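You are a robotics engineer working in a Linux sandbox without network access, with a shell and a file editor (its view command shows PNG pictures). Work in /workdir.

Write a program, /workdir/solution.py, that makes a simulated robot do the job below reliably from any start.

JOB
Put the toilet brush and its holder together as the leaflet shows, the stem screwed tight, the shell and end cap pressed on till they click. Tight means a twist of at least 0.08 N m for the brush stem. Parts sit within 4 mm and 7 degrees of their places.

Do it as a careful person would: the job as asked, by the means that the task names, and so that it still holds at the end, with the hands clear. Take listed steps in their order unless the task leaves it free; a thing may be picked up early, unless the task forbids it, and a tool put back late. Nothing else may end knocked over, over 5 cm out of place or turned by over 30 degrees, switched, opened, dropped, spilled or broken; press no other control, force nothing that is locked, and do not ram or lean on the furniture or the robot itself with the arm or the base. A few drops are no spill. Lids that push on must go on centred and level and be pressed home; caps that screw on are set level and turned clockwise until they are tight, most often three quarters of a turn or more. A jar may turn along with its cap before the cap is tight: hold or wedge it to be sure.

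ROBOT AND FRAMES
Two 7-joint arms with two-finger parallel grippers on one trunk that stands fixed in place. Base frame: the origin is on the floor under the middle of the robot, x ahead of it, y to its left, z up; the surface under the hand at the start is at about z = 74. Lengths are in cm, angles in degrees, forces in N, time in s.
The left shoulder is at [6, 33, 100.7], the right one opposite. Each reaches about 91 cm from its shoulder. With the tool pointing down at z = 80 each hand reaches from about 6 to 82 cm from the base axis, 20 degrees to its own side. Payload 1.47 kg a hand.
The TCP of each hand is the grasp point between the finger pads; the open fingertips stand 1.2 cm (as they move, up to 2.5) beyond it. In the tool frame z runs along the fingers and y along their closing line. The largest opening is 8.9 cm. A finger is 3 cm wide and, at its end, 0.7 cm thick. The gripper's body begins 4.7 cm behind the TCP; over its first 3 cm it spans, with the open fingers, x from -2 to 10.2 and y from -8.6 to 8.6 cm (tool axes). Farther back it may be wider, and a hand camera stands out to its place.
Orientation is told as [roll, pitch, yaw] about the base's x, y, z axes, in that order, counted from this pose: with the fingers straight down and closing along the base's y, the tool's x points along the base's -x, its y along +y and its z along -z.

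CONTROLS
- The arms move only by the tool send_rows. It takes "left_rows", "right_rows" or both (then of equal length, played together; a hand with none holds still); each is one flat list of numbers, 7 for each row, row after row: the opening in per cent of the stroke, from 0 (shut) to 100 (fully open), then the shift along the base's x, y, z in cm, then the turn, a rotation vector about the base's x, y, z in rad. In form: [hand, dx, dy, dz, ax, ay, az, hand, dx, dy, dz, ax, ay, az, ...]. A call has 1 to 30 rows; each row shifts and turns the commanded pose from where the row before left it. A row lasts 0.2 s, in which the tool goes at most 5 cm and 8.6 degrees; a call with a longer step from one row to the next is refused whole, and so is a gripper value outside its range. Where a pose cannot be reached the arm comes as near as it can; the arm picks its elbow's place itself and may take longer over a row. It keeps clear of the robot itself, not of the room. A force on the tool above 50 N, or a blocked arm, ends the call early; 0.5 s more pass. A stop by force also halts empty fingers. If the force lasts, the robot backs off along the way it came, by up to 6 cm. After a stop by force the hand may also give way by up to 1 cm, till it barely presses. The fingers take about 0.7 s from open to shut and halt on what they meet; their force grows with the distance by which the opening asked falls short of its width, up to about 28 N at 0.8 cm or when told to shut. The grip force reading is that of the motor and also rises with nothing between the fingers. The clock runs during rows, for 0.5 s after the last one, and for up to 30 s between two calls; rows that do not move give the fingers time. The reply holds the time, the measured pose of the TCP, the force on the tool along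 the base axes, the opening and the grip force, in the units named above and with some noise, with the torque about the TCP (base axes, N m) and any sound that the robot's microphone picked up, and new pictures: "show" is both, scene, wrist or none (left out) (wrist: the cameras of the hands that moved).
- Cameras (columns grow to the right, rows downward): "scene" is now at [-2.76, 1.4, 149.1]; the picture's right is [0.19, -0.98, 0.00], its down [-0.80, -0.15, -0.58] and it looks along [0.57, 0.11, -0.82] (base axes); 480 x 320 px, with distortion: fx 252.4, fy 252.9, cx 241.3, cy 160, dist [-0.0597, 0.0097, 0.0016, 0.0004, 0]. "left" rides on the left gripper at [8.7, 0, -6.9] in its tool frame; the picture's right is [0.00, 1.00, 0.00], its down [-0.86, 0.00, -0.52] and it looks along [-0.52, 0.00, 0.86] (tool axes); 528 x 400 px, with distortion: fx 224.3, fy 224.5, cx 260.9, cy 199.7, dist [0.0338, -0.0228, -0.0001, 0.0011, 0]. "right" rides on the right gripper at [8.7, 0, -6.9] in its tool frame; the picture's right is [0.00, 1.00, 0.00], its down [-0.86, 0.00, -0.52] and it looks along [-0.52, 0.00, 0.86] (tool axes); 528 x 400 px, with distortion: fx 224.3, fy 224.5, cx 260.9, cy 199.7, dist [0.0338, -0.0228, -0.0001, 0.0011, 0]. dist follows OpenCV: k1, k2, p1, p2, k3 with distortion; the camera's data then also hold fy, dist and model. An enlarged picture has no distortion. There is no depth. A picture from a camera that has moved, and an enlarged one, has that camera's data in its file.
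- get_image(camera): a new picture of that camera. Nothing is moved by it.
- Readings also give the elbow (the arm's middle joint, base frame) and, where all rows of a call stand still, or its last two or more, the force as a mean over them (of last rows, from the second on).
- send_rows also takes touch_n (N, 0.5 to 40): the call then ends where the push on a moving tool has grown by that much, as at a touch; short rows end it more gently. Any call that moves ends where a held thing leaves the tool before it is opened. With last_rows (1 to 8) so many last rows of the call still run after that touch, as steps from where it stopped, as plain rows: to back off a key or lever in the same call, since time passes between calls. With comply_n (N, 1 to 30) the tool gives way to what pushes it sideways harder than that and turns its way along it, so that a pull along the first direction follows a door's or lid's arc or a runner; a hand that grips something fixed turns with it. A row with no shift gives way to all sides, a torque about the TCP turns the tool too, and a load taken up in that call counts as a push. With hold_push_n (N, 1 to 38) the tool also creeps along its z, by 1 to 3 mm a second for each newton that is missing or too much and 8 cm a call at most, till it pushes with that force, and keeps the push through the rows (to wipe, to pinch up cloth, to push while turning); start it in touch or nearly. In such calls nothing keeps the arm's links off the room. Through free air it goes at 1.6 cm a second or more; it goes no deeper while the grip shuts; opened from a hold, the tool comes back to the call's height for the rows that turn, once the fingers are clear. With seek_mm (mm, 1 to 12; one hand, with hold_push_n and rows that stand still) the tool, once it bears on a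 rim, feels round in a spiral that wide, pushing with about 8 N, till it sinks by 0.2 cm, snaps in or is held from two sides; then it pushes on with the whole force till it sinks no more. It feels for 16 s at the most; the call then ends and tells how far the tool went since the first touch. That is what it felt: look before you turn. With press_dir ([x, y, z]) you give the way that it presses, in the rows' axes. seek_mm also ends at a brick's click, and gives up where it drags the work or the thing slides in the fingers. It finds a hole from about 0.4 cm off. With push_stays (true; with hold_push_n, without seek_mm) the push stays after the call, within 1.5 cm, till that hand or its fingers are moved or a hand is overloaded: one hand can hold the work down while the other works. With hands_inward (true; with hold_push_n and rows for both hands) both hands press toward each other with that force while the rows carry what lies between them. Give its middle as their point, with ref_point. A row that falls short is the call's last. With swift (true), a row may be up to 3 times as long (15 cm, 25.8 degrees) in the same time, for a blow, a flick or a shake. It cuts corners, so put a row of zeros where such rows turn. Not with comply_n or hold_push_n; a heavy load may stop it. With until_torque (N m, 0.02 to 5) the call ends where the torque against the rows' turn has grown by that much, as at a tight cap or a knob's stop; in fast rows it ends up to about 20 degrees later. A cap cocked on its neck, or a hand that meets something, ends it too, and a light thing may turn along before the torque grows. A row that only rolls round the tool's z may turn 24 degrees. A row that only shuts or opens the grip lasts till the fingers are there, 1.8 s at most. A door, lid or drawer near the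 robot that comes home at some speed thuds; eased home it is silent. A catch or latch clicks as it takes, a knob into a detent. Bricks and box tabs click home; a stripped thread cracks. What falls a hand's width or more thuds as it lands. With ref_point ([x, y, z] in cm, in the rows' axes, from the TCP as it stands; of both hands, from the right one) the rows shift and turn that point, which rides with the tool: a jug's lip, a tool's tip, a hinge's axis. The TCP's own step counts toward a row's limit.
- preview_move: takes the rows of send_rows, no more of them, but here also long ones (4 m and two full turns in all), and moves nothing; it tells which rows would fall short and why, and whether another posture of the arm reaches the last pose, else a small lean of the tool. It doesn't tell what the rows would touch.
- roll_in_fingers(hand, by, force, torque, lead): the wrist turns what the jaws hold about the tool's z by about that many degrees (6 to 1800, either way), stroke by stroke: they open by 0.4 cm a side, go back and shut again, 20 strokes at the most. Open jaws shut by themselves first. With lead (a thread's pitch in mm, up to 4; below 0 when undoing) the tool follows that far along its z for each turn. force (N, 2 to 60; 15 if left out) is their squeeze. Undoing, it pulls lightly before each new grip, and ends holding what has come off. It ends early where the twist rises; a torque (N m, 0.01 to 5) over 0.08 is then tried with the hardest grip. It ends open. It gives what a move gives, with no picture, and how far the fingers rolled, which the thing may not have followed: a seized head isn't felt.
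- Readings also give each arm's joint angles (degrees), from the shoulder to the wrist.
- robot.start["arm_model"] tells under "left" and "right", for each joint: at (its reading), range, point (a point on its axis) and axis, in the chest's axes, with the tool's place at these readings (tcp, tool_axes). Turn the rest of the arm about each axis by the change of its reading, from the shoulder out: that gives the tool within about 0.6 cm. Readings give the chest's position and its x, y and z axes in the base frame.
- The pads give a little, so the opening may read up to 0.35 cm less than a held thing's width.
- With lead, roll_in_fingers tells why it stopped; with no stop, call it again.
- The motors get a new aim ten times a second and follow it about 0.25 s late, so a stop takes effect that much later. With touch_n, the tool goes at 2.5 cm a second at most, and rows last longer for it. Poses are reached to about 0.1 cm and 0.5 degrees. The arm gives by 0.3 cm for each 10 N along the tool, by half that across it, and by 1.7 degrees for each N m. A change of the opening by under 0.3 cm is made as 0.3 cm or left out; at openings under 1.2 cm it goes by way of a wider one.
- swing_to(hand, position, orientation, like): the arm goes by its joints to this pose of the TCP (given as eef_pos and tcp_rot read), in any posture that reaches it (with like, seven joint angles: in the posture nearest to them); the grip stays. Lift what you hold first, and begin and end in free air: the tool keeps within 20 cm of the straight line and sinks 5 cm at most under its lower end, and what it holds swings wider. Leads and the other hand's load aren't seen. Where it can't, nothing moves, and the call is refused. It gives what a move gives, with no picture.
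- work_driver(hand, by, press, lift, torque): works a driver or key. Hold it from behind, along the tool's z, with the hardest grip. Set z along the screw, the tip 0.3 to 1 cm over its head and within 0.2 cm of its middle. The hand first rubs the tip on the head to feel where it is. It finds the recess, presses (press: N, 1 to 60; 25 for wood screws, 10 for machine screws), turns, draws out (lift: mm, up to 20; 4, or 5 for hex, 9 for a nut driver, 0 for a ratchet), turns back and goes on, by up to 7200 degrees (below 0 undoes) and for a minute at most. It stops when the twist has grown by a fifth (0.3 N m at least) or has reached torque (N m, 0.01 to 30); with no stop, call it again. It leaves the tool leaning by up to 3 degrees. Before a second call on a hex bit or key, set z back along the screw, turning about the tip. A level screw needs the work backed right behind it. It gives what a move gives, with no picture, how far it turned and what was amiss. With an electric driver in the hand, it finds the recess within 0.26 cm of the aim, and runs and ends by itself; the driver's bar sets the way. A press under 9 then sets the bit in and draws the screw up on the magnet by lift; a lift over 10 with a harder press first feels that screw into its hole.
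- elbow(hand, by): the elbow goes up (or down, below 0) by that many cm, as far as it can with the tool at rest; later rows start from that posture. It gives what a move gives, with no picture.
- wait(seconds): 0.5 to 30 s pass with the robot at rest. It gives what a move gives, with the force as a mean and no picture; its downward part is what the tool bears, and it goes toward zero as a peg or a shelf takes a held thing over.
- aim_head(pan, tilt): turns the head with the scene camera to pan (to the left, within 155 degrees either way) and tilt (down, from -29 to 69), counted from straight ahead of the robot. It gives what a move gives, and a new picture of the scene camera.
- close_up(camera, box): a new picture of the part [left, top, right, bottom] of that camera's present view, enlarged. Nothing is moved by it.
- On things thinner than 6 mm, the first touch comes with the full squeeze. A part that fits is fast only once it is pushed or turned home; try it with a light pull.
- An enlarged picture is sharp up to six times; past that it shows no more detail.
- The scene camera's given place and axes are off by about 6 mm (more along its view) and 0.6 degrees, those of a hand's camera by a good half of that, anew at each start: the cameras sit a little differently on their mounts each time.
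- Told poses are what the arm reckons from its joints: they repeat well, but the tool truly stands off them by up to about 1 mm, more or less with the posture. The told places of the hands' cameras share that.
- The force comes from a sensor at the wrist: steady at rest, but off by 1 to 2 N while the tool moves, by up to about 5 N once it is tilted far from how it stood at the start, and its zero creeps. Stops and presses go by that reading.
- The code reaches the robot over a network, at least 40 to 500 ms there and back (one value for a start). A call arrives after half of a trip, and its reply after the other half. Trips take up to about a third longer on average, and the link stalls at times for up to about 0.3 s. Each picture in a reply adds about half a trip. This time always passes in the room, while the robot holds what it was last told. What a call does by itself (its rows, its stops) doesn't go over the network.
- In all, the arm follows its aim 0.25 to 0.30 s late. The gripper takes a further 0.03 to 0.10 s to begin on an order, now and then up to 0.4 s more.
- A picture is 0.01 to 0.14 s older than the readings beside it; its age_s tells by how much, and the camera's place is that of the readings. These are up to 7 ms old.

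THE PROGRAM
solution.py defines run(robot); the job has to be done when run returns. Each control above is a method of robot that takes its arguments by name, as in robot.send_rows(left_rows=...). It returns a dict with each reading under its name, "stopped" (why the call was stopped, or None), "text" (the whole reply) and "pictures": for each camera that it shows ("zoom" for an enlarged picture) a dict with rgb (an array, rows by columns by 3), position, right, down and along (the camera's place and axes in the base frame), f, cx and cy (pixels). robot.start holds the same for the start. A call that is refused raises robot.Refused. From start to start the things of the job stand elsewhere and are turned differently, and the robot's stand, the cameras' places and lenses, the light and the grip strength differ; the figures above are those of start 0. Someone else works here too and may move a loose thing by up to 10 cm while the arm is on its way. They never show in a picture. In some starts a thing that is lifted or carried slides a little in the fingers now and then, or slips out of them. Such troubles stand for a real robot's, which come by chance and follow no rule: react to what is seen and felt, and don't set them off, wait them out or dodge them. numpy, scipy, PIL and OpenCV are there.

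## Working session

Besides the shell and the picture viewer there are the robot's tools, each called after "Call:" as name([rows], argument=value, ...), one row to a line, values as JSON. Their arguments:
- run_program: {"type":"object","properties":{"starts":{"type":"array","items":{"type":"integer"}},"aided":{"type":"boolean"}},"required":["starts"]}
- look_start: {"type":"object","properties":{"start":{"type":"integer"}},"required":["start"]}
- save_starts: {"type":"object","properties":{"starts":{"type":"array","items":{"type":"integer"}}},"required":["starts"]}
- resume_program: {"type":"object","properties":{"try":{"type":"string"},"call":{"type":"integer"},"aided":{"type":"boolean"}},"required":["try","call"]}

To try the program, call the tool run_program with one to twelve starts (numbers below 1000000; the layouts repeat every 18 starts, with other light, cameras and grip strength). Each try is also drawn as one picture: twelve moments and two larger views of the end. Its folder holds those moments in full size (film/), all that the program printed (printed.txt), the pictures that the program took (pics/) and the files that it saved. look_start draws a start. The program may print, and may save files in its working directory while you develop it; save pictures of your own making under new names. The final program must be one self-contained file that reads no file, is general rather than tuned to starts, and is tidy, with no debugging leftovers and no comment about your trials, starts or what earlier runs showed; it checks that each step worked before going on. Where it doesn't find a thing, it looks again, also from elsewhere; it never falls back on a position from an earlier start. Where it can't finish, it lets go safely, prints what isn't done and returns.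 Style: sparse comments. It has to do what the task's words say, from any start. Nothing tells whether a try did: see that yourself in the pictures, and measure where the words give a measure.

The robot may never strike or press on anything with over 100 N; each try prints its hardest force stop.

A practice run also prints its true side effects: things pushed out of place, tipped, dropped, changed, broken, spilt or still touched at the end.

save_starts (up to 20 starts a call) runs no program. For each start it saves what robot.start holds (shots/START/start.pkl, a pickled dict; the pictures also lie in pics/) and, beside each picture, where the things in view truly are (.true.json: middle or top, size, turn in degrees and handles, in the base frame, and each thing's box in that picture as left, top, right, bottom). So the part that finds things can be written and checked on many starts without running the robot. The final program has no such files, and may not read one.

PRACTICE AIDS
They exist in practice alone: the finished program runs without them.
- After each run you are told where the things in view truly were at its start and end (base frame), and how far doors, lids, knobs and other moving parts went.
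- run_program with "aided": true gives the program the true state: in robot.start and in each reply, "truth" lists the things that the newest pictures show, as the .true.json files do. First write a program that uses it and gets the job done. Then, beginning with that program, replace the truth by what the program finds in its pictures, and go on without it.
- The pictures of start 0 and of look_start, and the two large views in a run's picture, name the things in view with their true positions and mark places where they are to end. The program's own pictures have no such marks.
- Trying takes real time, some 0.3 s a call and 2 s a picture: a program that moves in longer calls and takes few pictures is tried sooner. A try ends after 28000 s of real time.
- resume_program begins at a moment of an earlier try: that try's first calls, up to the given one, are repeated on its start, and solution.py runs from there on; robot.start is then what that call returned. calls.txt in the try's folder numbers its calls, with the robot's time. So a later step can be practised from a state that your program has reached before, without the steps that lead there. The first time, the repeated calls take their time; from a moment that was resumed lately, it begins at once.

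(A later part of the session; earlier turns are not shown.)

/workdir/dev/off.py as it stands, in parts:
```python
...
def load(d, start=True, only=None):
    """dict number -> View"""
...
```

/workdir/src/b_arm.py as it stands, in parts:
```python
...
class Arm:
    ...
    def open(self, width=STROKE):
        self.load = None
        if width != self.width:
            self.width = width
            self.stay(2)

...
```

```bash
cd /workdir && cat src/i_plan.py src/h_move.py; cat dev/x13.py; cat mk2.sh; cat tr.py; ls runs | tail -30
```

```text
Choice = collections.namedtuple('Choice', 'cost arm grasp turn posture')
Nudge = collections.namedtuple('Nudge', 'arm width start way posture')
Meeting = collections.namedtuple('Meeting', 'place posture taking')


class Plan:
    """Chooses the hands and grasps that bring one part to its place."""

    HOVER, STANDOFF = 2.5, 7

    def __init__(self, scene, part):
        self.scene, self.part = scene, part
        self.rooms = {arm: Room(scene, arm, part, ahead=True) for arm in scene.arms}
        self.seating = functools.cache(self.seating)

    def choose(self, arm, grasp, way, slack=-0.3):
        """The best of the part's symmetric turns for the tool poses that way() gives, or None."""
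        costs, postures = self.rooms[arm].rate([way(T) for T in self.part.turns], grasp.boxes(slack))
        best = costs.argmin()
        return Choice(costs[best], arm, grasp, self.part.turns[best], postures[best]) if costs[best] < np.inf else None

    def picking(self, arm, grasp):
        def way(T):
            tools = self.part.pose @ T @ (grasp.approach + grasp.raising[-1:])
            return [*tools, shift(4 * Z) @ tools[-1]]

        if grasp.raising and abs(self.part.pose[2, 1]) < 0.9:
            return None
        return self.choose(arm, grasp, way)

    def seating(self, arm, grasp):
        seat, entry = self.scene.seat(self.part), self.scene.entry(self.part, self.HOVER)
        return grasp.seats and self.choose(arm, grasp, lambda T: [
            entry @ T @ grasp.tool, seat @ T @ grasp.tool, seat @ T @ grasp.tool @ shift(-4.5 * Z)])

    def pressing(self):
        above = shift(self.STANDOFF * Z) @ self.part.pose
        choices = [self.choose(arm, press, lambda T: [above, shift(Z) @ self.part.pose] @ T @ press.tool, 1)
                   for arm, press in itertools.product(self.scene.arms, self.part.presses)]
        if not any(choices):
            raise Setback('no hand can press on it')
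        return min(filter(None, choices), key=lambda choice: choice.cost + 0.02 * distance(choice.arm.tool, above))

    def lowering(self, arm):
        """A tool pose and posture that have the held part just over a free, level spot."""
        room, shape = self.rooms[arm], self.part.shape
        spots = lattice(range(30, 64, 4), range(-30, 58, 4), [TABLE + 4])
        spots = spots[np.ptp(room.floor(spots[:, None] + round_((shape.radius, 0))), axis=1) == 0]
        clear = np.minimum(room.tree.query(spots)[0], shape.radius + 4)
        spots = spots[np.argsort(0.05 * np.abs(spots[:, 1] - arm.chain.points[0, 1] / 2) - clear)[:24:3]]
        for rest, spot, yaw in itertools.product((UPRIGHT, FLAT, INVERTED), spots, range(0, 360, 90)):
            place = shift(spot - apply(rest, shape.skin - shape.middle)[:, 2].min() * Z)
            place = place @ turn(Z, yaw) @ rest @ shift(-shape.middle)
            choice = self.choose(arm, arm.grasp, lambda T: [place, shift(-4 * Z) @ place] @ T @ arm.grasp.tool)
            if choice and choice.cost < 1.2:
                return place @ choice.turn @ arm.grasp.tool, choice.posture
        raise Setback('there is no free spot for it')

    def pick(self):
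        """The best way to take the part up: if it can be, in a grasp that also seats it."""
        best, least, others = None, np.inf, []
        for grasp, arm in itertools.product(self.part.grasps, self.scene.arms):
            if grasp.cost < least and (picking := self.picking(arm, grasp)):
                others.append(picking)
                seating = self.seating(arm, grasp)
                if seating and (cost := grasp.cost + picking.cost + 0.5 * seating.cost) < least:
                    best, least = picking, cost
        if best:
            return best
        others.sort(key=lambda choice: choice.cost + choice.grasp.cost)
        for passes, choice in itertools.product((1, 2), others[:12]):
            if self.passing(choice.arm, choice.grasp, passes):
                return choice
        return None

    def courses(self):
        """The directions and lengths over which the part could slide to freer or nearer ground, the best first."""
        room, skin, options = self.rooms[self.scene.arms[0]], self.part.skin[:200], []
        for yaw, length in itertools.product(range(0, 360, 30), (3, 6, 10, 15)):
            course = turn(Z, yaw + np.degrees(np.arctan2(*self.part.pose[1::-1, 2])))
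            track = skin + np.linspace(0, length, 8)[:, None, None] * course[:3, 0]
            gaps, floors = room.tree.query(track)[0].min(1), room.floor(track).max(1)
            merit = np.minimum(gaps, 7) - norm((track.mean(1) - (44, 13, 0)) * (0.25, 0.1, 0), axis=1)
            if gaps.min() > min(gaps[0] - 0.3, 1) and floors.max() <= floors[0] and merit[-1] > merit[0] - 0.5:
                options.append((merit[0] - merit[-1], length, course))
        return [option[1:] for option in sorted(options, key=lambda option: option[0])]

    def nudges(self):
        """Ways to push the part along those courses with the fingertips."""
        skin, middle, width = self.part.skin, self.part.middle, 4 * (self.part.shape.box[1, 1] > 2)
        wrists = np.array([turn(axis, tilt) @ turn(Z, roll) @ DOWN @ shift(-tip(width) * Z)
                           for axis, tilt in ((X, 0), (X, 35), (X, -35), (Y, 35), (Y, -35))
                           for roll in range(0, 360, 180 if width else 90)])
        fingers = sweep(wrists, box_points(hand_boxes(width)[:4], 1))
        for (length, course), (arm, room) in itertools.product(self.courses(), self.rooms.items()):
            way = course[:3, 0]
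            rear = middle + (((skin - middle) @ way).min() - 0.6) * way
            rear[2] = max(rear[2] - 1, room.floor(rear[None])[0] + 0.3)
            front = np.where(fingers[..., 2] < np.ptp(skin[:, 2]) - 0.5, fingers[..., 0], 0).max(1)
            starts = course @ wrists
            starts[:, :3, 3] += rear - np.outer(front, way) - np.outer(fingers[..., 2].min(1), Z)
            moves = [shift(self.STANDOFF * Z), UPRIGHT, shift(length / 2 * way), shift(length * way)]
            costs, postures = room.rate(moves @ starts[:, None], hand_boxes(width))
            best = (costs + 3 * starts[:, 2, 2]).argmin()
            if costs[best] < np.inf:
                yield Nudge(arm, width, starts[best], length * way, postures[best])

    def nudging(self):
        """The first push after which a hand could take the part, or else the first."""
        part, origin, nudges = self.part, self.part.pose, list(itertools.islice(self.nudges(), 16))
        if not nudges:
            raise Setback('no hand can get at it')
        for nudge in nudges:
            part.pose = shift(nudge.way) @ origin
            frees = any(self.picking(arm, grasp) for arm in self.rooms for grasp in part.grasps)
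            part.pose = origin
            if frees:
                return nudge
        return nudges[0]

    def passing(self, giver, held, passes):
        """The first of so many meetings of the hands, after which the part can be seated."""
        taker = self.scene.partner(giver)
        hand = apply(held.tool, box_points(held.boxes(), 0.8))
        for grasp in self.part.grasps:
            if grasp.raising or grasp.seats != (passes == 1):
                continue
            gaps = box_distance(grasp.boxes(), (self.part.turns[:, None] @ grasp.approach).reshape(-1, 4, 4), hand)
            gaps = gaps.reshape(len(self.part.turns), -1).min(1)
            if gaps.max() > 0.12 and (self.seating(taker, grasp) or passes > 1 and self.passing(taker, grasp, 1)):
                if meeting := self.meeting(giver, held, grasp, self.part.turns[gaps > 0.7 * min(gaps.max(), 2)]):
                    return meeting
        return None

    def meeting(self, giver, held, grasp, turns):
        """Where the hands can meet, each from its own side and as low over the table as there is room."""
        taker = self.scene.partner(giver)
        across = unit(taker.chain.points[0] - giver.chain.points[0])
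        options = []
        for T, roll in itertools.product(turns, range(0, 360, 45)):
            facing = Rotation.align_vectors([across], [(held.tool - T @ grasp.tool)[:3, 2]])[0]
            place = turn(Y, roll) @ pose(facing.as_matrix()) @ shift(-self.part.shape.middle)
            if (place @ held.tool)[:3, 2] @ (X - Z) > -0.1:
                options.append((place, T))
        places, turns = np.array(options).transpose(1, 0, 2, 3)
        for height, (x, y) in itertools.product((14, 22, 30, 40), ((44, -4), (36, -10), (52, -8), (36, 6))):
            there = shift((x, y, TABLE + height)) @ places
            giving, q = self.rooms[giver].rate(there[:, None] @ [held.tool, held.tool @ shift(-6 * Z)], held.boxes())
            taking, p = self.rooms[taker].rate((there @ turns)[:, None] @ grasp.approach, grasp.boxes())
            costs = giving + taking
            costs[ball_gap(giver.chain.balls(q), taker.chain.balls(p)) < 6] = np.inf
            costs[self.rooms[giver].tree.query(sweep(there, self.part.shape.skin[:60]))[0].min(1) < 4] = np.inf
            best = costs.argmin()
            if costs[best] < 1.6 + height / 20:
                return Meeting(there[best], q[best], Choice(costs[best], taker, grasp, turns[best], p[best]))
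        return None


# ---------------------------------------------------------------- planning

Exit = collections.namedtuple('Exit', 'cost tool posture')


class Room:
    """What one arm has to keep clear of: as things stand or, when planning ahead, with the other arm parked."""

    def __init__(self, scene, arm, ignore=None, ahead=False):
        self.arm, self.chain, self.floor = arm, arm.chain, scene.floor
        partner = scene.partner(arm)
        posture = (partner.parked if ahead else partner.joints)[None]
        self.balls = partner.chain.balls(posture)
        points = [scene.clutter, apply(partner.chain.forward(posture)[0][0], box_points(hand_boxes(partner.opening), 1))]
        for thing in scene.found:
            if thing not in (ignore, arm.load):
                points.append(thing.skin[thing.shape.skin[:, 2] > 0.9] if isinstance(thing, Board) else thing.skin)
        self.points = np.concatenate(points)
        self.tree = cKDTree(self.points)

    def floor_gap(self, points):
        return (points[..., 2] - self.floor(points)).min(1)

    def link_gap(self, q):
        balls = self.chain.balls(q)
        gap = np.minimum(self.tree.query(balls, distance_upper_bound=12)[0], balls[..., 2] - TABLE) - Chain.RADII
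        return np.min([gap.min(1), ball_gap(balls, self.balls), balls[:, -4:, 0].min(1) - TRUNK], 0)

    def rate(self, ways, boxes):
        """For each run of tool poses, a cost that is infinite where it can't be done, and the posture to begin in."""
        ways = np.array(ways)
        costs, postures = np.zeros(len(ways)), np.zeros((len(ways), 7))
        corners = box_points(boxes, 2.5)
        bulk = boxes + (boxes[:, 0, 2] < -3)[:, None, None] * [[-0.4], [0.4]]
        for tools in ways.transpose(1, 0, 2, 3):
            costs[(self.floor_gap(sweep(tools, corners)) < 0.12) | (self.chain.stretch(tools) > 2.2)] = np.inf
            live = np.isfinite(costs)
            gap = box_distance(bulk, tools[live], self.points)
            costs[live] = np.maximum(costs[live], np.where(gap > 0.08, np.maximum(0, 1.5 - gap), np.inf))
        live = np.flatnonzero(np.isfinite(costs))
        if len(live):
            q, strain = self.chain.reach(ways[live, -1])
            for tools in ways[live].transpose(1, 0, 2, 3)[::-1]:
                q, cost = self.chain.solve(tools, q, 10)
                gap = self.link_gap(q)
                strain = np.maximum(strain, np.where((gap > 0.3) & (cost < 2.2), cost + np.maximum(0, 2 - gap), np.inf))
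            costs[live], postures[live] = costs[live] + strain, q
        return costs, postures

    def gaps(self, tools, q):
        """How far the arm, as it is now with its load, stays from everything at each of the poses."""
        boxes = hand_boxes(self.arm.opening)
        gaps = [box_distance(boxes, tools, self.points), self.floor_gap(sweep(tools, box_points(boxes, 5))),
                self.link_gap(q) + 1]
        if self.arm.load:
            load = sweep(tools @ self.arm.hold, self.arm.load.shape.skin[:150])
            gaps += [self.tree.query(load, distance_upper_bound=4)[0].min(1) - 0.4, self.floor_gap(load)]
        return np.min(gaps, 0)

    def exits(self, tool, posture, risk):
        """Poses straight up or back from this one, each with its posture and the cost of going there."""
        inward = unit((self.chain.points[0] - tool[:3, 3]) * [1, 1, 0])
        yield Exit(0, tool, posture)
        for way in Z, unit(Z + inward), -tool[:3, 2]:
            cost, q = 0, posture[None]
            for length in range(2, 32, 2):
                T = shift(length * way) @ tool
                q, strain = self.chain.solve([T], q, 4)
                cost += 0.005 + risk(T[None], q)
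                if cost + strain[0] == np.inf:
                    break
                if length % 6 == 0:
                    yield Exit(cost, T, q[0])

    def route(self, goal, posture):
        """The safest way to the goal: straight out, across by the joints, and straight in."""
        ends, postures = np.array([self.arm.tool, goal]), np.array([self.arm.joints, posture])
        margins = np.minimum(self.gaps(ends, postures), 2)[:, None]

        def risk(tools, q):
            gaps, away = self.gaps(tools, q), distance(ends[:, None], tools)
            if (gaps < np.minimum((margins - 0.4 + 0.05 * away).min(0), 0.3)).any():
                return np.inf
            return (np.maximum(0, np.minimum((margins + 0.15 * away).min(0), 3.5) - gaps) ** 2).sum()

        best, least = None, np.inf
        options = itertools.product(*[self.exits(T, q, risk) for T, q in zip(ends, postures)], (0, 0.3, 0.6))
        for cost, out, back, lift in sorted(((out.cost + back.cost + 0.1 * lift, out, back, lift)
                                             for out, back, lift in options), key=lambda option: option[0]):
            if 2 * cost + 0.05 > least:
                break
            t = np.linspace(0, 1, 4 + int(12 * max(np.abs(back.posture - out.posture).max(), 3 * lift)))[:, None]
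            q = (1 - t) * out.posture + t * back.posture - lift * np.sin(np.pi * t) * np.eye(7)[1]
            cost += risk(self.chain.forward(q)[0], q)
            if cost < least:
                best, least = (out.tool, q, back.tool), cost
        return best

    def go(self, route, goal):
        if not route:
            raise Setback('there is no free way for the arm')
        arm, (out, postures, back) = self.arm, route
        tools = np.array([*self.chain.forward(postures[:-1])[0], back])
        stopped = arm.slide(out, 3)
        for leg in np.array_split(np.arange(len(tools)), 1 + len(tools) // 11):
            stopped = stopped or arm.swing(tools[leg[-1]], postures[leg[-1]])
        if stopped or arm.slide(goal) or distance(arm.tool, goal) > 0.8 or angle(arm.tool, goal) > 3:
            raise Setback('the arm did not get where it should')

    def travel(self, goal, posture):
        """Takes the arm to the goal, by way of its parking place where there is no direct route."""
        if not (route := self.route(goal, posture)):
            parked = self.chain.forward(self.arm.parked[None])[0][0]
            self.go(self.route(parked, self.arm.parked), parked)
        self.go(route or self.route(goal, posture), goal)
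def run(robot):
    link = Link(robot); link.readings.setdefault('arm_model', ARM_MODEL)
    arm = Arm(link, 'left'); arm.width = 0
    def tell():
        r = link('close_up', camera='right', box=[190, 130, 350, 290])
        print('   ', [(t['name'][-5:], t['centre'], t['yaw'], t['tilt']) for t in r['truth'] if t['name'] in ('splash guard', 'brush head', 'brush stem')], link.readings.get('left_wrist_torque'))
    tell()
    for i in range(8):
        arm.act('roll_in_fingers', hand='left', by=150, lead=1, torque=0.11); tell()
cat "$@" dev/log.py dev/tail2.py > solution.py
import pickle, sys
L = pickle.load(open(f'runs/{sys.argv[1]}/log.pkl', 'rb')); last = {}
for e in L:
    for t in e[3].get('truth', []):
        if any(a in t['name'] for a in sys.argv[2:]):
            k = (t['centre'], t['yaw'], t['tilt']); o = last.get(t['name'])
            if not o or max(abs(a - b) for a, b in zip(o[0], k[0])) > .25 or abs(o[1] - k[1]) > 3 or abs(o[2] - k[2]) > 2: print(e[0], t['name'], *k); last[t['name']] = k
018_start10
018_start28
019_start10
020_start10
021_start10
022_start1
022_start14
022_start5
023_start0
023_start10
023_start11
023_start12
023_start2
023_start3
023_start4
023_start6
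023_start8
024_start0
024_start12
024_start3
024_start6
025_start12
026_start14
026_start16
027_start16
027_start17
027_start2
027_start4
028_start4
029_start2
```

```bash
cd /workdir && cat dev/log.py dev/tail2.py; cat > /tmp/r.py <<'EOF'
import pickle, sys, glob, numpy as np
for d in sorted(glob.glob('runs/0[12]*')):
    try: L = pickle.load(open(f'{d}/log.pkl', 'rb'))
    except Exception: continue
    idx=[i for i,e in enumerate(L) if e[1]=='roll_in_fingers']
    if not idx: continue
    def state(rng):
        out={}
        for i in rng:
            for t in L[i][3].get('truth', []):
                out.setdefault(t['name'], (t['centre'], t['yaw'], t['tilt']))
        return out
    b=state(range(idx[0]-1,-1,-1)); a=state(range(idx[-1]+1,len(L)))
    side=L[idx[0]][2]['hand']
    print('==',d, side, idx)
    r=L[idx[0]-1][3]
    print('  before', r.get(side+'_eef_pos'), r.get(side+'_tcp_rot'), r.get(side+'_ft_force'), r.get(side+'_wrist_torque'), r.get(side+'_joint angles'))
    for i in idx[:3]:
        r=L[i][3]; print('  roll', r.get('fingers rolled'), (r['stopped'] or '')[:40], r.get(side+'_eef_pos'), r.get(side+'_tcp_rot'), r.get(side+'_ft_force'), r['time_s']-L[i-1][3]['time_s'])
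    for n in ('splash guard','brush head','brush stem'):
        print('  ',n, b.get(n), '->', a.get(n))
EOF
python3 /tmp/r.py
```

```text
import pickle, time
np.set_printoptions(precision=2, suppress=True, linewidth=170)
_call = Link.__call__
_LOG = []
def _logged(self, control, **kw):
    r = _call(self, control, **kw)
    pics = {k: {a: b for a, b in v.items() if a != 'rgb'} for k, v in r.get('pictures', {}).items()}
    _LOG.append((len(_LOG) + 1, control, kw, {k: v for k, v in self.readings.items() if k not in ('pictures', 'arm_model', 'text')}, pics, r.get('heard'), r.get('stopped')))
    h = kw.get('hand') or ('left' if 'left_rows' in kw else 'right' if 'right_rows' in kw else None)
    if h:
        keys = ('time_s', 'left_', 'right_', 'chest', 'head pan', 'left joints allow', 'right joints allow')
        n = len(kw.get(h + '_rows', [])) // 7
        print(f' #{len(_LOG)} t{r.get("time_s"):.0f} {control[:4]}{n or ""} {h[0].upper()}', {k: v for k, v in kw.items() if 'rows' not in k and k not in ('hand', 'like', 'position', 'orientation')} or '', r.get(h + '_eef_pos'), r.get(h + '_tcp_rot'), 'F', r.get(h + '_ft_force'), 'op', r.get(h + '_opening'),
              ' | '.join(l for l in r['text'].split('\n') if not l.startswith(keys)))
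    else:
        print(f' #{len(_LOG)} pic', control, kw.get('camera'))
    return r
Link.__call__ = _logged
_VIS = []
_N = dict(foot='holder foot', shell='holder shell', cup='drip cup', head='brush head', guard='splash guard', stem='brush stem', grip='handle grip', cap='end cap', rack='brush parts board', board='holder parts board', leaflet='brush leaflet')
_vinit = View.__init__
def _vi(self, *a): _vinit(self, *a); self.n = len(_LOG)
View.__init__ = _vi
def _desc(sc, t, views):
    if t.pose is None: return f'{t.name} NONE'
    tr = [u for e in _LOG[-3:] for u in e[3].get('truth', []) if u['name'] == _N[t.name]]
    return f'{t.name} {t.middle} l{lean(t.pose):.0f} e{evidence(t, views, sc.found):.2f}/{evidence(t, views, sc.found, True):.2f}' + (f' err{(t.middle - tr[-1]["centre"]).round(1)}' if tr else '')
def _wrap(name):
    f = getattr(Scene, name)
    def g(self, things, views, *a, **k):
        before = {n: t.pose for n, t in self.things.items()}
        r = f(self, things, views, *a, **k); T = things if isinstance(things, list) else [things]
        _VIS.append(dict(fn=name, n=len(_LOG), things=[t.name for t in T], views=[v.n for v in views], before=before, after={n: t.pose for n, t in self.things.items()}, vposes=[v.pose for v in views],
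                         cams={c.name: (c.error, c.table_tint) for c in self.cameras.values()}, mounted=[t.name for t in self.mounted], clutter=self.clutter, arm=getattr(a[0], 'side', None) if a else None))
        print(f'  V{len(_VIS) - 1} {name}', ''.join(v.camera.name[0] for v in views), ' ; '.join(_desc(self, t, views) for t in (T if len(T) < 3 or T[-1] not in self.mounted else [T[0], self.summit])))
        return r
    setattr(Scene, name, g)
_wrap('measure'); _wrap('search')
def _trace(cls, name, show=lambda *a: ''):
    f = getattr(cls, name)
    def g(self, *a, **k):
        print(f'>> {name}', *[getattr(x, 'name', getattr(x, 'side', '')) for x in a])
        r = f(self, *a, **k)
        if s := show(self, r, *a): print(f'<< {name}', s)
        return r
    setattr(cls, name, g)
for _n in ('attempt', 'hand_over', 'insert', 'press', 'screw', 'survey', 'set_down'):
    if hasattr(Job, _n): _trace(Job, _n)
_trace(Job, 'take', lambda j, arm, part, c: f'{arm.side} c{c.grasp.cost:.1f} seats{c.grasp.seats} {c.grasp.tool[:3, 3]} {c.grasp.tool[:3, 2]}')
_insp = Scene.inspect
def _in(self, part, *a):
    r = _insp(self, part, *a)
    if part.reversible and r: print('  flip', part.name, part.pose[:3, 2], round(part.certainty, 3))
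    return r
Scene.inspect = _in
_run = run
def run(robot):
    t0 = time.process_time()
    pickle.dump({k: v for k, v in robot.start.items() if k != 'pictures'}, open('start.pkl', 'wb'))
    try: _run(robot)
    except Exception:
        import traceback; print(traceback.format_exc())
    pickle.dump(_LOG, open('log.pkl', 'wb')); pickle.dump(_VIS, open('vis.pkl', 'wb'))
    print('cpu', round(time.process_time() - t0), 'calls', len(_LOG))
    print(' ' * 2600)Traceback (most recent call last):
  File "/tmp/r.py", line 13, in <module>
    b=state(range(idx[0]-1,-1,-1)); a=state(range(idx[-1]+1,len(L)))
  File "/tmp/r.py", line 11, in state
    out.setdefault(t['name'], (t['centre'], t['yaw'], t['tilt']))
                                            ~^^^^^^^
KeyError: 'yaw'
```

```bash
cd /workdir && sed -i "s/t\['yaw'\], t\['tilt'\]/t.get('yaw'), t.get('tilt')/; s/t\['centre'\]/t.get('centre')/" /tmp/r.py && python3 /tmp/r.py
```

```text
== runs/014_start18 right [136]
  before None None None None NoneTraceback (most recent call last):
  File "/tmp/r.py", line 19, in <module>
    r=L[i][3]; print('  roll', r.get('fingers rolled'), (r['stopped'] or '')[:40], r.get(side+'_eef_pos'), r.get(side+'_tcp_rot'), r.get(side+'_ft_force'), r['time_s']-L[i-1][3]['time_s'])
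                                                                                                                                                                        ~~~~~~~~~^^^^^^^^^^
KeyError: 'time_s'
```

```bash
cd /workdir && sed -i "s/, r\['time_s'\]-L\[i-1\]\[3\]\['time_s'\]/, round(r.get('time_s',0)-L[i-1][3].get('time_s',0))/; s/r\['stopped'\]/r.get('stopped')/" /tmp/r.py && python3 /tmp/r.py
```

```text
== runs/014_start18 right [136]
  before None None None None None
  roll 0.0 the jaws are shut, and hold nothing [50.96, 11.87, 105.07] [-0.2, -0.1, 90.1] [-0.1, -0.2, 0.3] 165
   splash guard ([36.9, 26.4, 75.2], -109.0, 0) -> None
   brush head ([51.9, 17.4, 93.3], 6.0, 10) -> None
   brush stem ([55.3, -20.9, 83.0], -92.0, 0) -> None
== runs/018_start10 right [126]
  before None None None None None
  roll 1055.0 the twist at the wrist rose to the torqu [52.28, 8.95, 106.68] [-0.1, 0.2, 135.2] [0.0, 0.0, -0.2] 250
   splash guard ([52.4, 9.1, 87.1], -85.0, 0) -> ([52.4, 9.0, 87.1], -87.0, 0)
   brush head ([52.4, 9.1, 84.3], 95.0, 0) -> ([52.3, 9.0, 84.3], 95.0, 0)
   brush stem ([52.4, 9.0, 98.7], -84.0, 0) -> ([52.3, 9.0, 98.4], -85.0, 0)
== runs/018_start28 right [126]
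  before None None None None None
  roll 0.0 the grip shut on nothing [36.38, 5.32, 104.84] [0.3, 0.2, -90.0] [-0.1, -0.1, 0.0] 182
   splash guard ([35.9, 5.7, 77.1], -89.0, 5) -> ([35.9, 5.8, 77.1], -89.0, 5)
   brush head ([36.4, 5.4, 75.0], -56.0, 90) -> ([36.4, 5.4, 75.0], -56.0, 90)
   brush stem ([36.4, 5.3, 96.9], -82.0, 0) -> ([7.8, 15.5, 5.6], -101.0, 93)
== runs/019_start10 right [3]
  before None None None None None
  roll 22.0 the twist at the wrist rose to the torqu [52.28, 8.96, 106.7] [0.0, 0.1, 104.8] [0.0, -0.2, -0.3] 264
   splash guard ([52.4, 9.0, 87.1], -87.0, 0) -> ([52.4, 8.9, 87.1], -87.0, 0)
   brush head ([52.3, 9.0, 84.3], 95.0, 0) -> ([52.3, 9.0, 84.3], 93.0, 0)
   brush stem ([52.3, 9.0, 98.4], -85.0, 0) -> ([52.3, 9.0, 98.4], -86.0, 0)
== runs/022_start1 left [274, 275]
  before [48.28, 15.64, 106.53] [-0.1, 0.1, 140.1] [-0.2, 0.0, 0.3] [-0.01, -0.06, 0.02] [5.4, -4.6, 16.2, 105.7, 1.2, 78.6, -18.6]
  roll 1030.0  [48.45, 15.71, 106.15] [-0.2, 0.0, 9.9] [-0.5, -0.4, 0.4] 59
  roll 21.0 the twist at the wrist rose to the torqu [48.43, 15.68, 106.12] [0.3, 0.4, 157.7] [-0.3, 0.0, 0.4] 20
   splash guard ([48.3, 15.7, 87.0], 131.0, 0) -> ([48.3, 15.6, 87.0], 130.0, 0)
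   brush head ([48.4, 15.6, 84.2], -51.0, 0) -> ([48.3, 15.6, 84.2], -50.0, 0)
   brush stem ([48.4, 15.5, 98.6], -14.0, 0) -> ([48.3, 15.6, 98.3], 7.0, 0)
== runs/022_start14 left [354, 355, 356]
  before [52.24, 9.06, 106.45] [0.0, -0.1, 150.0] [0.3, -0.2, -0.9] [0.03, 0.07, 0.01] [18.8, 8.5, 9.5, 90.7, -1.4, 81.0, -1.6]
  roll 60.0 the force on the tool passed its limit a [52.25, 9.05, 106.43] [0.0, 0.0, 89.1] [0.2, -0.1, -1.1] 5
  roll 990.0  [52.32, 9.03, 106.21] [0.3, 0.0, -1.1] [0.3, 0.2, -0.1] 59
  roll 18.0 the twist at the wrist rose to the torqu [52.3, 8.96, 106.15] [-0.2, -0.2, 147.0] [0.3, 0.4, -0.1] 20
   splash guard ([52.3, 9.1, 87.0], 104.0, 0) -> ([52.1, 9.3, 87.7], 132.0, 0)
   brush head ([52.3, 9.1, 84.2], -78.0, 0) -> ([52.0, 9.4, 84.2], -76.0, 0)
   brush stem ([52.3, 9.0, 98.6], 146.0, 0) -> ([52.0, 9.4, 98.3], 161.0, 0)
== runs/022_start5 left [247]
  before [56.94, 25.12, 106.52] [0.2, -0.3, 171.0] [-0.4, 0.2, 0.2] [0.07, 0.07, 0.01] [7.2, 7.6, 1.6, 91.6, 0.0, 81.2, -0.1]
  roll 1085.0 the twist at the wrist rose to the torqu [56.97, 25.2, 106.27] [0.0, -0.1, -148.0] [0.0, -0.2, -0.6] 75
   splash guard ([56.9, 25.0, 87.0], -114.0, 0) -> ([56.8, 25.1, 87.0], -115.0, 0)
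   brush head ([56.8, 25.1, 84.2], 66.0, 1) -> ([56.8, 25.1, 84.2], 64.0, 0)
   brush stem ([57.0, 25.1, 98.6], 22.0, 1) -> ([56.8, 25.1, 98.3], 21.0, 0)
== runs/024_start0 left [474, 475]
  before [48.87, 13.13, 106.44] [-0.2, 0.3, 147.2] [-0.3, 0.4, 1.0] [-0.07, -0.04, 0.01] [21.9, -1.7, 2.9, 102.9, -0.1, 78.5, -7.9]
  roll 1040.0  [49.0, 13.06, 106.38] [0.3, 0.6, 6.9] [0.0, -0.4, 0.6] 60
  roll 36.0 the twist at the wrist rose to the torqu [49.01, 13.02, 106.43] [-0.3, -0.1, -158.4] [0.1, -0.3, 0.8] 21
   splash guard ([49.1, 13.1, 87.0], -173.0, 0) -> ([49.0, 13.2, 87.0], -175.0, 0)
   brush head ([49.1, 13.1, 84.2], 7.0, 0) -> ([49.1, 13.1, 84.2], 6.0, 0)
   brush stem ([49.1, 13.0, 98.6], -152.0, 0) -> ([49.1, 13.1, 98.3], -144.0, 0)
== runs/024_start12 left [654, 655]
  before [48.85, 16.27, 106.27] [0.0, 0.0, 159.4] [0.3, 0.1, 0.7] [-0.04, 0.04, 0.01] [17.7, -3.8, 3.5, 105.5, 0.3, 78.3, 0.5]
  roll 1050.0  [48.83, 16.17, 105.96] [0.2, -0.2, 8.9] [0.0, 0.3, 0.4] 60
  roll 27.0 the twist at the wrist rose to the torqu [48.82, 16.2, 105.92] [0.0, 0.1, 158.7] [0.2, 0.1, 0.2] 20
   splash guard ([48.9, 16.3, 87.0], 61.0, 0) -> ([48.9, 16.3, 87.0], 59.0, 0)
   brush head ([48.9, 16.3, 84.2], 61.0, 0) -> ([48.9, 16.2, 84.2], 60.0, 0)
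   brush stem ([48.9, 16.3, 98.6], 61.0, 0) -> ([48.9, 16.2, 98.3], 60.0, 0)
== runs/024_start3 right [359, 360]
  before [48.24, 9.68, 106.49] [-0.2, 0.0, -133.0] [0.5, 0.0, 4.8] [0.05, -0.02, 0.01] [44.2, 27.0, 1.5, 64.7, -0.5, 88.3, -1.4]
  roll 1060.0  [48.09, 9.64, 106.32] [0.2, -0.5, 66.7] [0.4, 0.1, 0.0] 60
  roll 10.0 the twist at the wrist rose to the torqu [48.05, 9.68, 106.3] [-0.1, 0.2, -138.2] [0.4, 0.0, -0.3] 20
   splash guard ([48.3, 9.7, 87.0], -51.0, 0) -> ([48.0, 9.7, 87.0], -52.0, 0)
   brush head ([48.3, 9.7, 84.2], -52.0, 0) -> ([48.0, 9.6, 84.2], -50.0, 0)
   brush stem ([48.3, 9.7, 98.6], -43.0, 0) -> ([48.0, 9.6, 98.3], -34.0, 0)
== runs/024_start6 left [277, 278]
  before [59.13, 24.39, 106.42] [0.0, 0.0, 163.5] [-0.2, 0.1, 0.1] [-0.04, -0.07, 0.0] [8.2, 12.0, 1.1, 86.1, -0.2, 81.9, -7.2]
  roll 1050.0  [59.12, 24.45, 106.06] [0.4, 0.9, 13.2] [-0.1, 0.0, -0.4] 59
  roll 21.0 the twist at the wrist rose to the torqu [59.11, 24.4, 106.02] [0.1, -1.2, 163.9] [-0.2, 0.0, -0.4] 19
   splash guard ([59.1, 24.4, 87.0], 72.0, 0) -> ([58.8, 24.5, 87.0], 70.0, 0)
   brush head ([59.0, 24.4, 84.2], 72.0, 0) -> ([58.8, 24.6, 84.2], 71.0, 0)
   brush stem ([59.0, 24.4, 98.6], -87.0, 0) -> ([58.8, 24.6, 98.3], -87.0, 0)
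== runs/026_start14 right [290, 291]
  before [52.81, 6.8, 106.5] [0.0, 0.3, -135.3] [0.0, 0.4, 0.5] [0.02, -0.09, 0.0] [39.2, 30.8, 2.0, 58.9, -1.0, 90.0, -3.8]
  roll 1070.0  [52.78, 6.78, 106.27] [0.1, 0.3, 54.4] [-0.2, 0.2, -0.1] 59
  roll 2.0 the twist at the wrist rose to the torqu [52.82, 6.8, 106.23] [0.0, -0.5, -135.7] [-0.2, 0.2, -0.2] 19
   splash guard ([52.8, 6.9, 87.0], 93.0, 0) -> ([52.8, 6.9, 87.0], 91.0, 0)
   brush head ([52.8, 6.8, 84.2], -87.0, 0) -> ([52.8, 6.8, 84.2], -87.0, 0)
   brush stem ([52.8, 6.8, 98.6], -55.0, 0) -> ([52.8, 6.8, 98.3], -55.0, 0)
== runs/027_start17 right [446, 447]
  before [50.35, 8.92, 106.47] [0.3, 0.2, -129.9] [-0.1, 0.7, 1.2] [-0.06, -0.04, -0.01] [42.5, 29.5, 1.7, 60.9, -1.1, 89.3, -6.2]
  roll 1070.0  [50.46, 9.03, 106.18] [0.0, -0.3, 59.9] [-0.1, 0.6, 0.2] 60
  roll 8.0 the twist at the wrist rose to the torqu [50.48, 9.04, 106.16] [0.0, 0.3, -139.8] [-0.3, 0.5, 0.6] 19
   splash guard ([50.4, 9.0, 87.0], -6.0, 0) -> ([50.6, 9.1, 87.7], 39.0, 0)
   brush head ([50.4, 8.9, 84.2], -5.0, 0) -> ([50.6, 9.1, 84.2], -8.0, 0)
   brush stem ([50.4, 9.0, 98.6], -43.0, 0) -> ([50.6, 9.1, 98.3], -36.0, 0)
== runs/027_start2 left [268, 269]
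  before [54.34, 15.49, 106.5] [0.0, 0.1, 168.8] [-0.2, 0.4, 0.5] [-0.05, -0.15, -0.01] [16.9, 6.8, 3.2, 92.7, -0.4, 80.4, 9.0]
  roll 1060.0  [54.26, 15.57, 106.15] [-0.4, -0.2, 8.7] [-0.8, 0.4, 0.2] 59
  roll 11.0 the twist at the wrist rose to the torqu [54.25, 15.54, 106.12] [0.1, 0.5, 167.7] [-0.7, 0.3, -0.1] 18
   splash guard ([54.3, 15.6, 87.0], -145.0, 0) -> ([54.3, 15.7, 87.0], -147.0, 0)
   brush head ([54.4, 15.6, 84.2], -147.0, 0) -> ([54.2, 15.7, 84.2], -147.0, 0)
   brush stem ([54.4, 15.6, 98.6], 31.0, 0) -> ([54.2, 15.7, 98.3], 33.0, 0)
== runs/027_start4 left [350, 351]
  before [55.56, 22.16, 106.53] [-0.4, -0.8, 174.3] [-0.1, -0.4, 0.4] [0.07, -0.08, 0.01] [7.9, 6.3, 4.9, 93.1, -0.9, 81.4, 7.2]
  roll 1060.0  [55.66, 22.18, 106.45] [0.4, 0.2, 14.2] [0.0, -0.2, 0.2] 60
  roll 10.0 the twist at the wrist rose to the torqu [55.7, 22.12, 106.45] [-0.2, -0.1, 175.1] [-0.1, -0.1, 0.0] 19
   splash guard ([55.6, 22.3, 87.0], -148.0, 0) -> ([55.4, 22.2, 87.7], -135.0, 0)
   brush head ([55.5, 22.3, 84.2], -149.0, 0) -> ([55.4, 22.1, 84.2], -149.0, 0)
   brush stem ([55.6, 22.2, 98.6], -14.0, 1) -> ([55.4, 22.1, 98.3], -15.0, 0)
== runs/029_start2 left [1, 3, 5, 7, 9, 11, 13, 15]
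  before [54.33, 15.49, 106.48] [0.0, 0.1, 168.8] [-0.2, 0.4, 0.5] [-0.05, -0.15, -0.01] [16.9, 6.8, 3.2, 92.7, -0.4, 80.4, 9.0]
  roll 150.0  [54.32, 15.53, 106.44] [-0.2, -0.1, 18.8] [-0.6, 0.5, -0.1] 8
  roll 150.0  [54.32, 15.48, 106.39] [-0.3, 0.2, 48.7] [-0.4, 0.2, -0.4] 21
  roll 150.0  [54.42, 15.37, 106.35] [0.0, 0.1, 19.0] [-0.5, 0.5, -0.3] 14
   splash guard ([54.3, 15.6, 87.0], -145.0, 0) -> ([54.2, 15.5, 87.0], -147.0, 0)
   brush head ([54.4, 15.6, 84.2], -147.0, 0) -> ([54.2, 15.4, 84.2], -147.0, 0)
   brush stem ([54.4, 15.6, 98.6], 31.0, 0) -> ([54.2, 15.4, 98.3], 33.0, 0)
```

```bash
cd /workdir && ls dev; cat am.py; cat dev/x12.py | head -40; cat src/c_shape.py | head -40; sed -n 1,40p src/e_view.py; for r in 022_start14 027_start17 027_start4 027_start2 026_start14 024_start0 024_start12 024_start3 024_start6 022_start1 022_start5; do echo $r $(grep -c "left the tool" runs/$r/printed.txt) $(grep -c "slipped" runs/$r/printed.txt); done
```

```text
aid.py
armmodel.py
base0.py
c1.py
dbg.py
env.py
fake.py
kin0.py
log.py
model.py
model2.py
off.py
plan_all.sh
rig1.py
rp.py
scene0.pkl
scene1.pkl
scene10.pkl
scene12.pkl
scene13.pkl
scene14.pkl
scene15.pkl
scene2.pkl
scene3.pkl
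scene4.pkl
scene5.pkl
scene6.pkl
scene7.pkl
scene8.pkl
scene9.pkl
t1.py
t10.py
t11.py
t12.py
t13.py
t14.py
t15.py
t16.py
t17.py
t18.py
t19.py
t2.py
t20.py
t21.py
t3.py
t4.py
t5.py
t6.py
t7.py
t8.py
t9.py
tail.py
tail2.py
x1.py
x10.py
x11.py
x12.py
x13.py
x2.py
x3.py
x4.py
x5.py
x6.py
x7.py
x8.py
x9.py
import pickle, sys
st = pickle.load(open(f'/workdir/runs/{sys.argv[1]}/start.pkl', 'rb'))
open('/workdir/dev/armmodel.py', 'w').write('from numpy import array\nARM_MODEL = ' + repr(st['arm_model']) + '\n')
def run(robot):
    link = Link(robot); link.readings.setdefault('arm_model', ARM_MODEL)
    arm = Arm(link, 'left'); arm.width = 6.8
    arm.slide(shift(2 * Z) @ arm.tool); arm.open()
    at = lambda z, d=(0, 0.25): shift((48.42, 15.1, z)) @ turn(Z, -134) @ shift((*d, 0)) @ DOWN
    arm.slide(at(89)); arm.slide(at(84))
    arm.feel(at(79.5))
    link('get_image', camera='right'); link('close_up', camera='right', box=[200, 150, 330, 250])
    for f in (15, 25, 32, 38, 38):
        arm.push(f)
    link('close_up', camera='right', box=[200, 150, 330, 250])
    arm.slide(at(89))

# ---------------------------------------------------------------- models of the things

def ring(a, b, z, power, count=48):
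    t = (np.arange(count) + 0.5) * 2 * np.pi / count
    r = (np.abs(np.cos(t)) ** power + np.abs(np.sin(t)) ** power) ** (-1 / power)
    return np.c_[a * r * np.cos(t), b * r * np.sin(t), np.full(count, z)]


def oval(*profile):
    """Rings of the holder's section, each given by its offset from the shell's outside and its height."""
    return [ring(5 + offset, 2.9 + offset, z, 3) for offset, z in profile]


def round_(*profile, count=48):
    return [ring(radius, radius, z, 2, count) for radius, z in profile]


def square(*profile):
    return [ring(a, b, z, 1000, 4) for a, b, z in profile]


class Shape:
    """A solid made of lofts. Each is a closed run of rings: up the outside, then down the inside."""

    def __init__(self, *lofts, spacing=0.2):
        ends, faces, triangles = [], [], []
        for loft in map(np.array, lofts):
            ahead, aside = np.roll(loft, -1, 0), np.roll(loft, -1, 1)
            across = np.roll(ahead, -1, 1)
            normal = unit(np.cross(aside - ahead, across - loft))
            ends += [(loft, aside), (loft, ahead)]
            faces += [(normal, np.roll(normal, 1, 0)), (normal, np.roll(normal, 1, 1))]
            triangles += [(loft, aside, across), (loft, across, ahead)]
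        ends, faces, triangles = (np.concatenate([np.stack(group, 2).reshape(-1, len(group), 3) for group in groups])
                                  for groups in (ends, faces, triangles))
        sides = triangles[:, 1:] - triangles[:, :1]
        areas = norm(np.cross(sides[:, 0], sides[:, 1]), axis=1) / 2
        self.triangles = triangles[areas > 1e-6]


# ---------------------------------------------------------------- vision

def told_pose(picture):
    return frame(picture['right'], picture['down'], picture['along'], picture['position'])


class Camera:
    """A camera with its told mount, on a hand or on the base, and the error found in that."""

    def __init__(self, name, picture, arm=None):
        self.name, self.arm = name, arm
        self.mount = inv(arm.tool) @ told_pose(picture) if arm else told_pose(picture)
        self.size = np.array(picture['rgb'].shape[1::-1])
        self.f, self.centre = picture['f'], np.array([picture['cx'], picture['cy']])
        self.error = np.eye(4)
        self.table_tint = np.zeros(3)


def sample(image, pixels):
    """The image's values at an array of pixels; zero outside of it."""
    count = pixels.size // 2
    grid = np.resize(np.float32(pixels), (count // 256 + 1, 256, 2))
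    values = cv2.remap(image, grid, None, cv2.INTER_LINEAR).reshape(-1, 3)
    return values[:count].reshape(*pixels.shape[:-1], 3)


class Sight:
    """What a camera has before it at one moment, with the arms that stand in its way."""

    def __init__(self, camera, figures):
        self.camera, self.figures = camera, figures
        self.pose = (camera.arm.tool @ camera.mount if camera.arm else camera.mount) @ camera.error
        self.f, self.centre = camera.f, camera.centre

    @property
    def eye(self):
        return self.pose[:3, 3]

    def project(self, points):
022_start14 1 0
027_start17 1 1
027_start4 1 0
027_start2 0 0
026_start14 0 0
024_start0 3 1
024_start12 7 0
024_start3 3 1
024_start6 2 0
022_start1 3 2
022_start5 2 0
```

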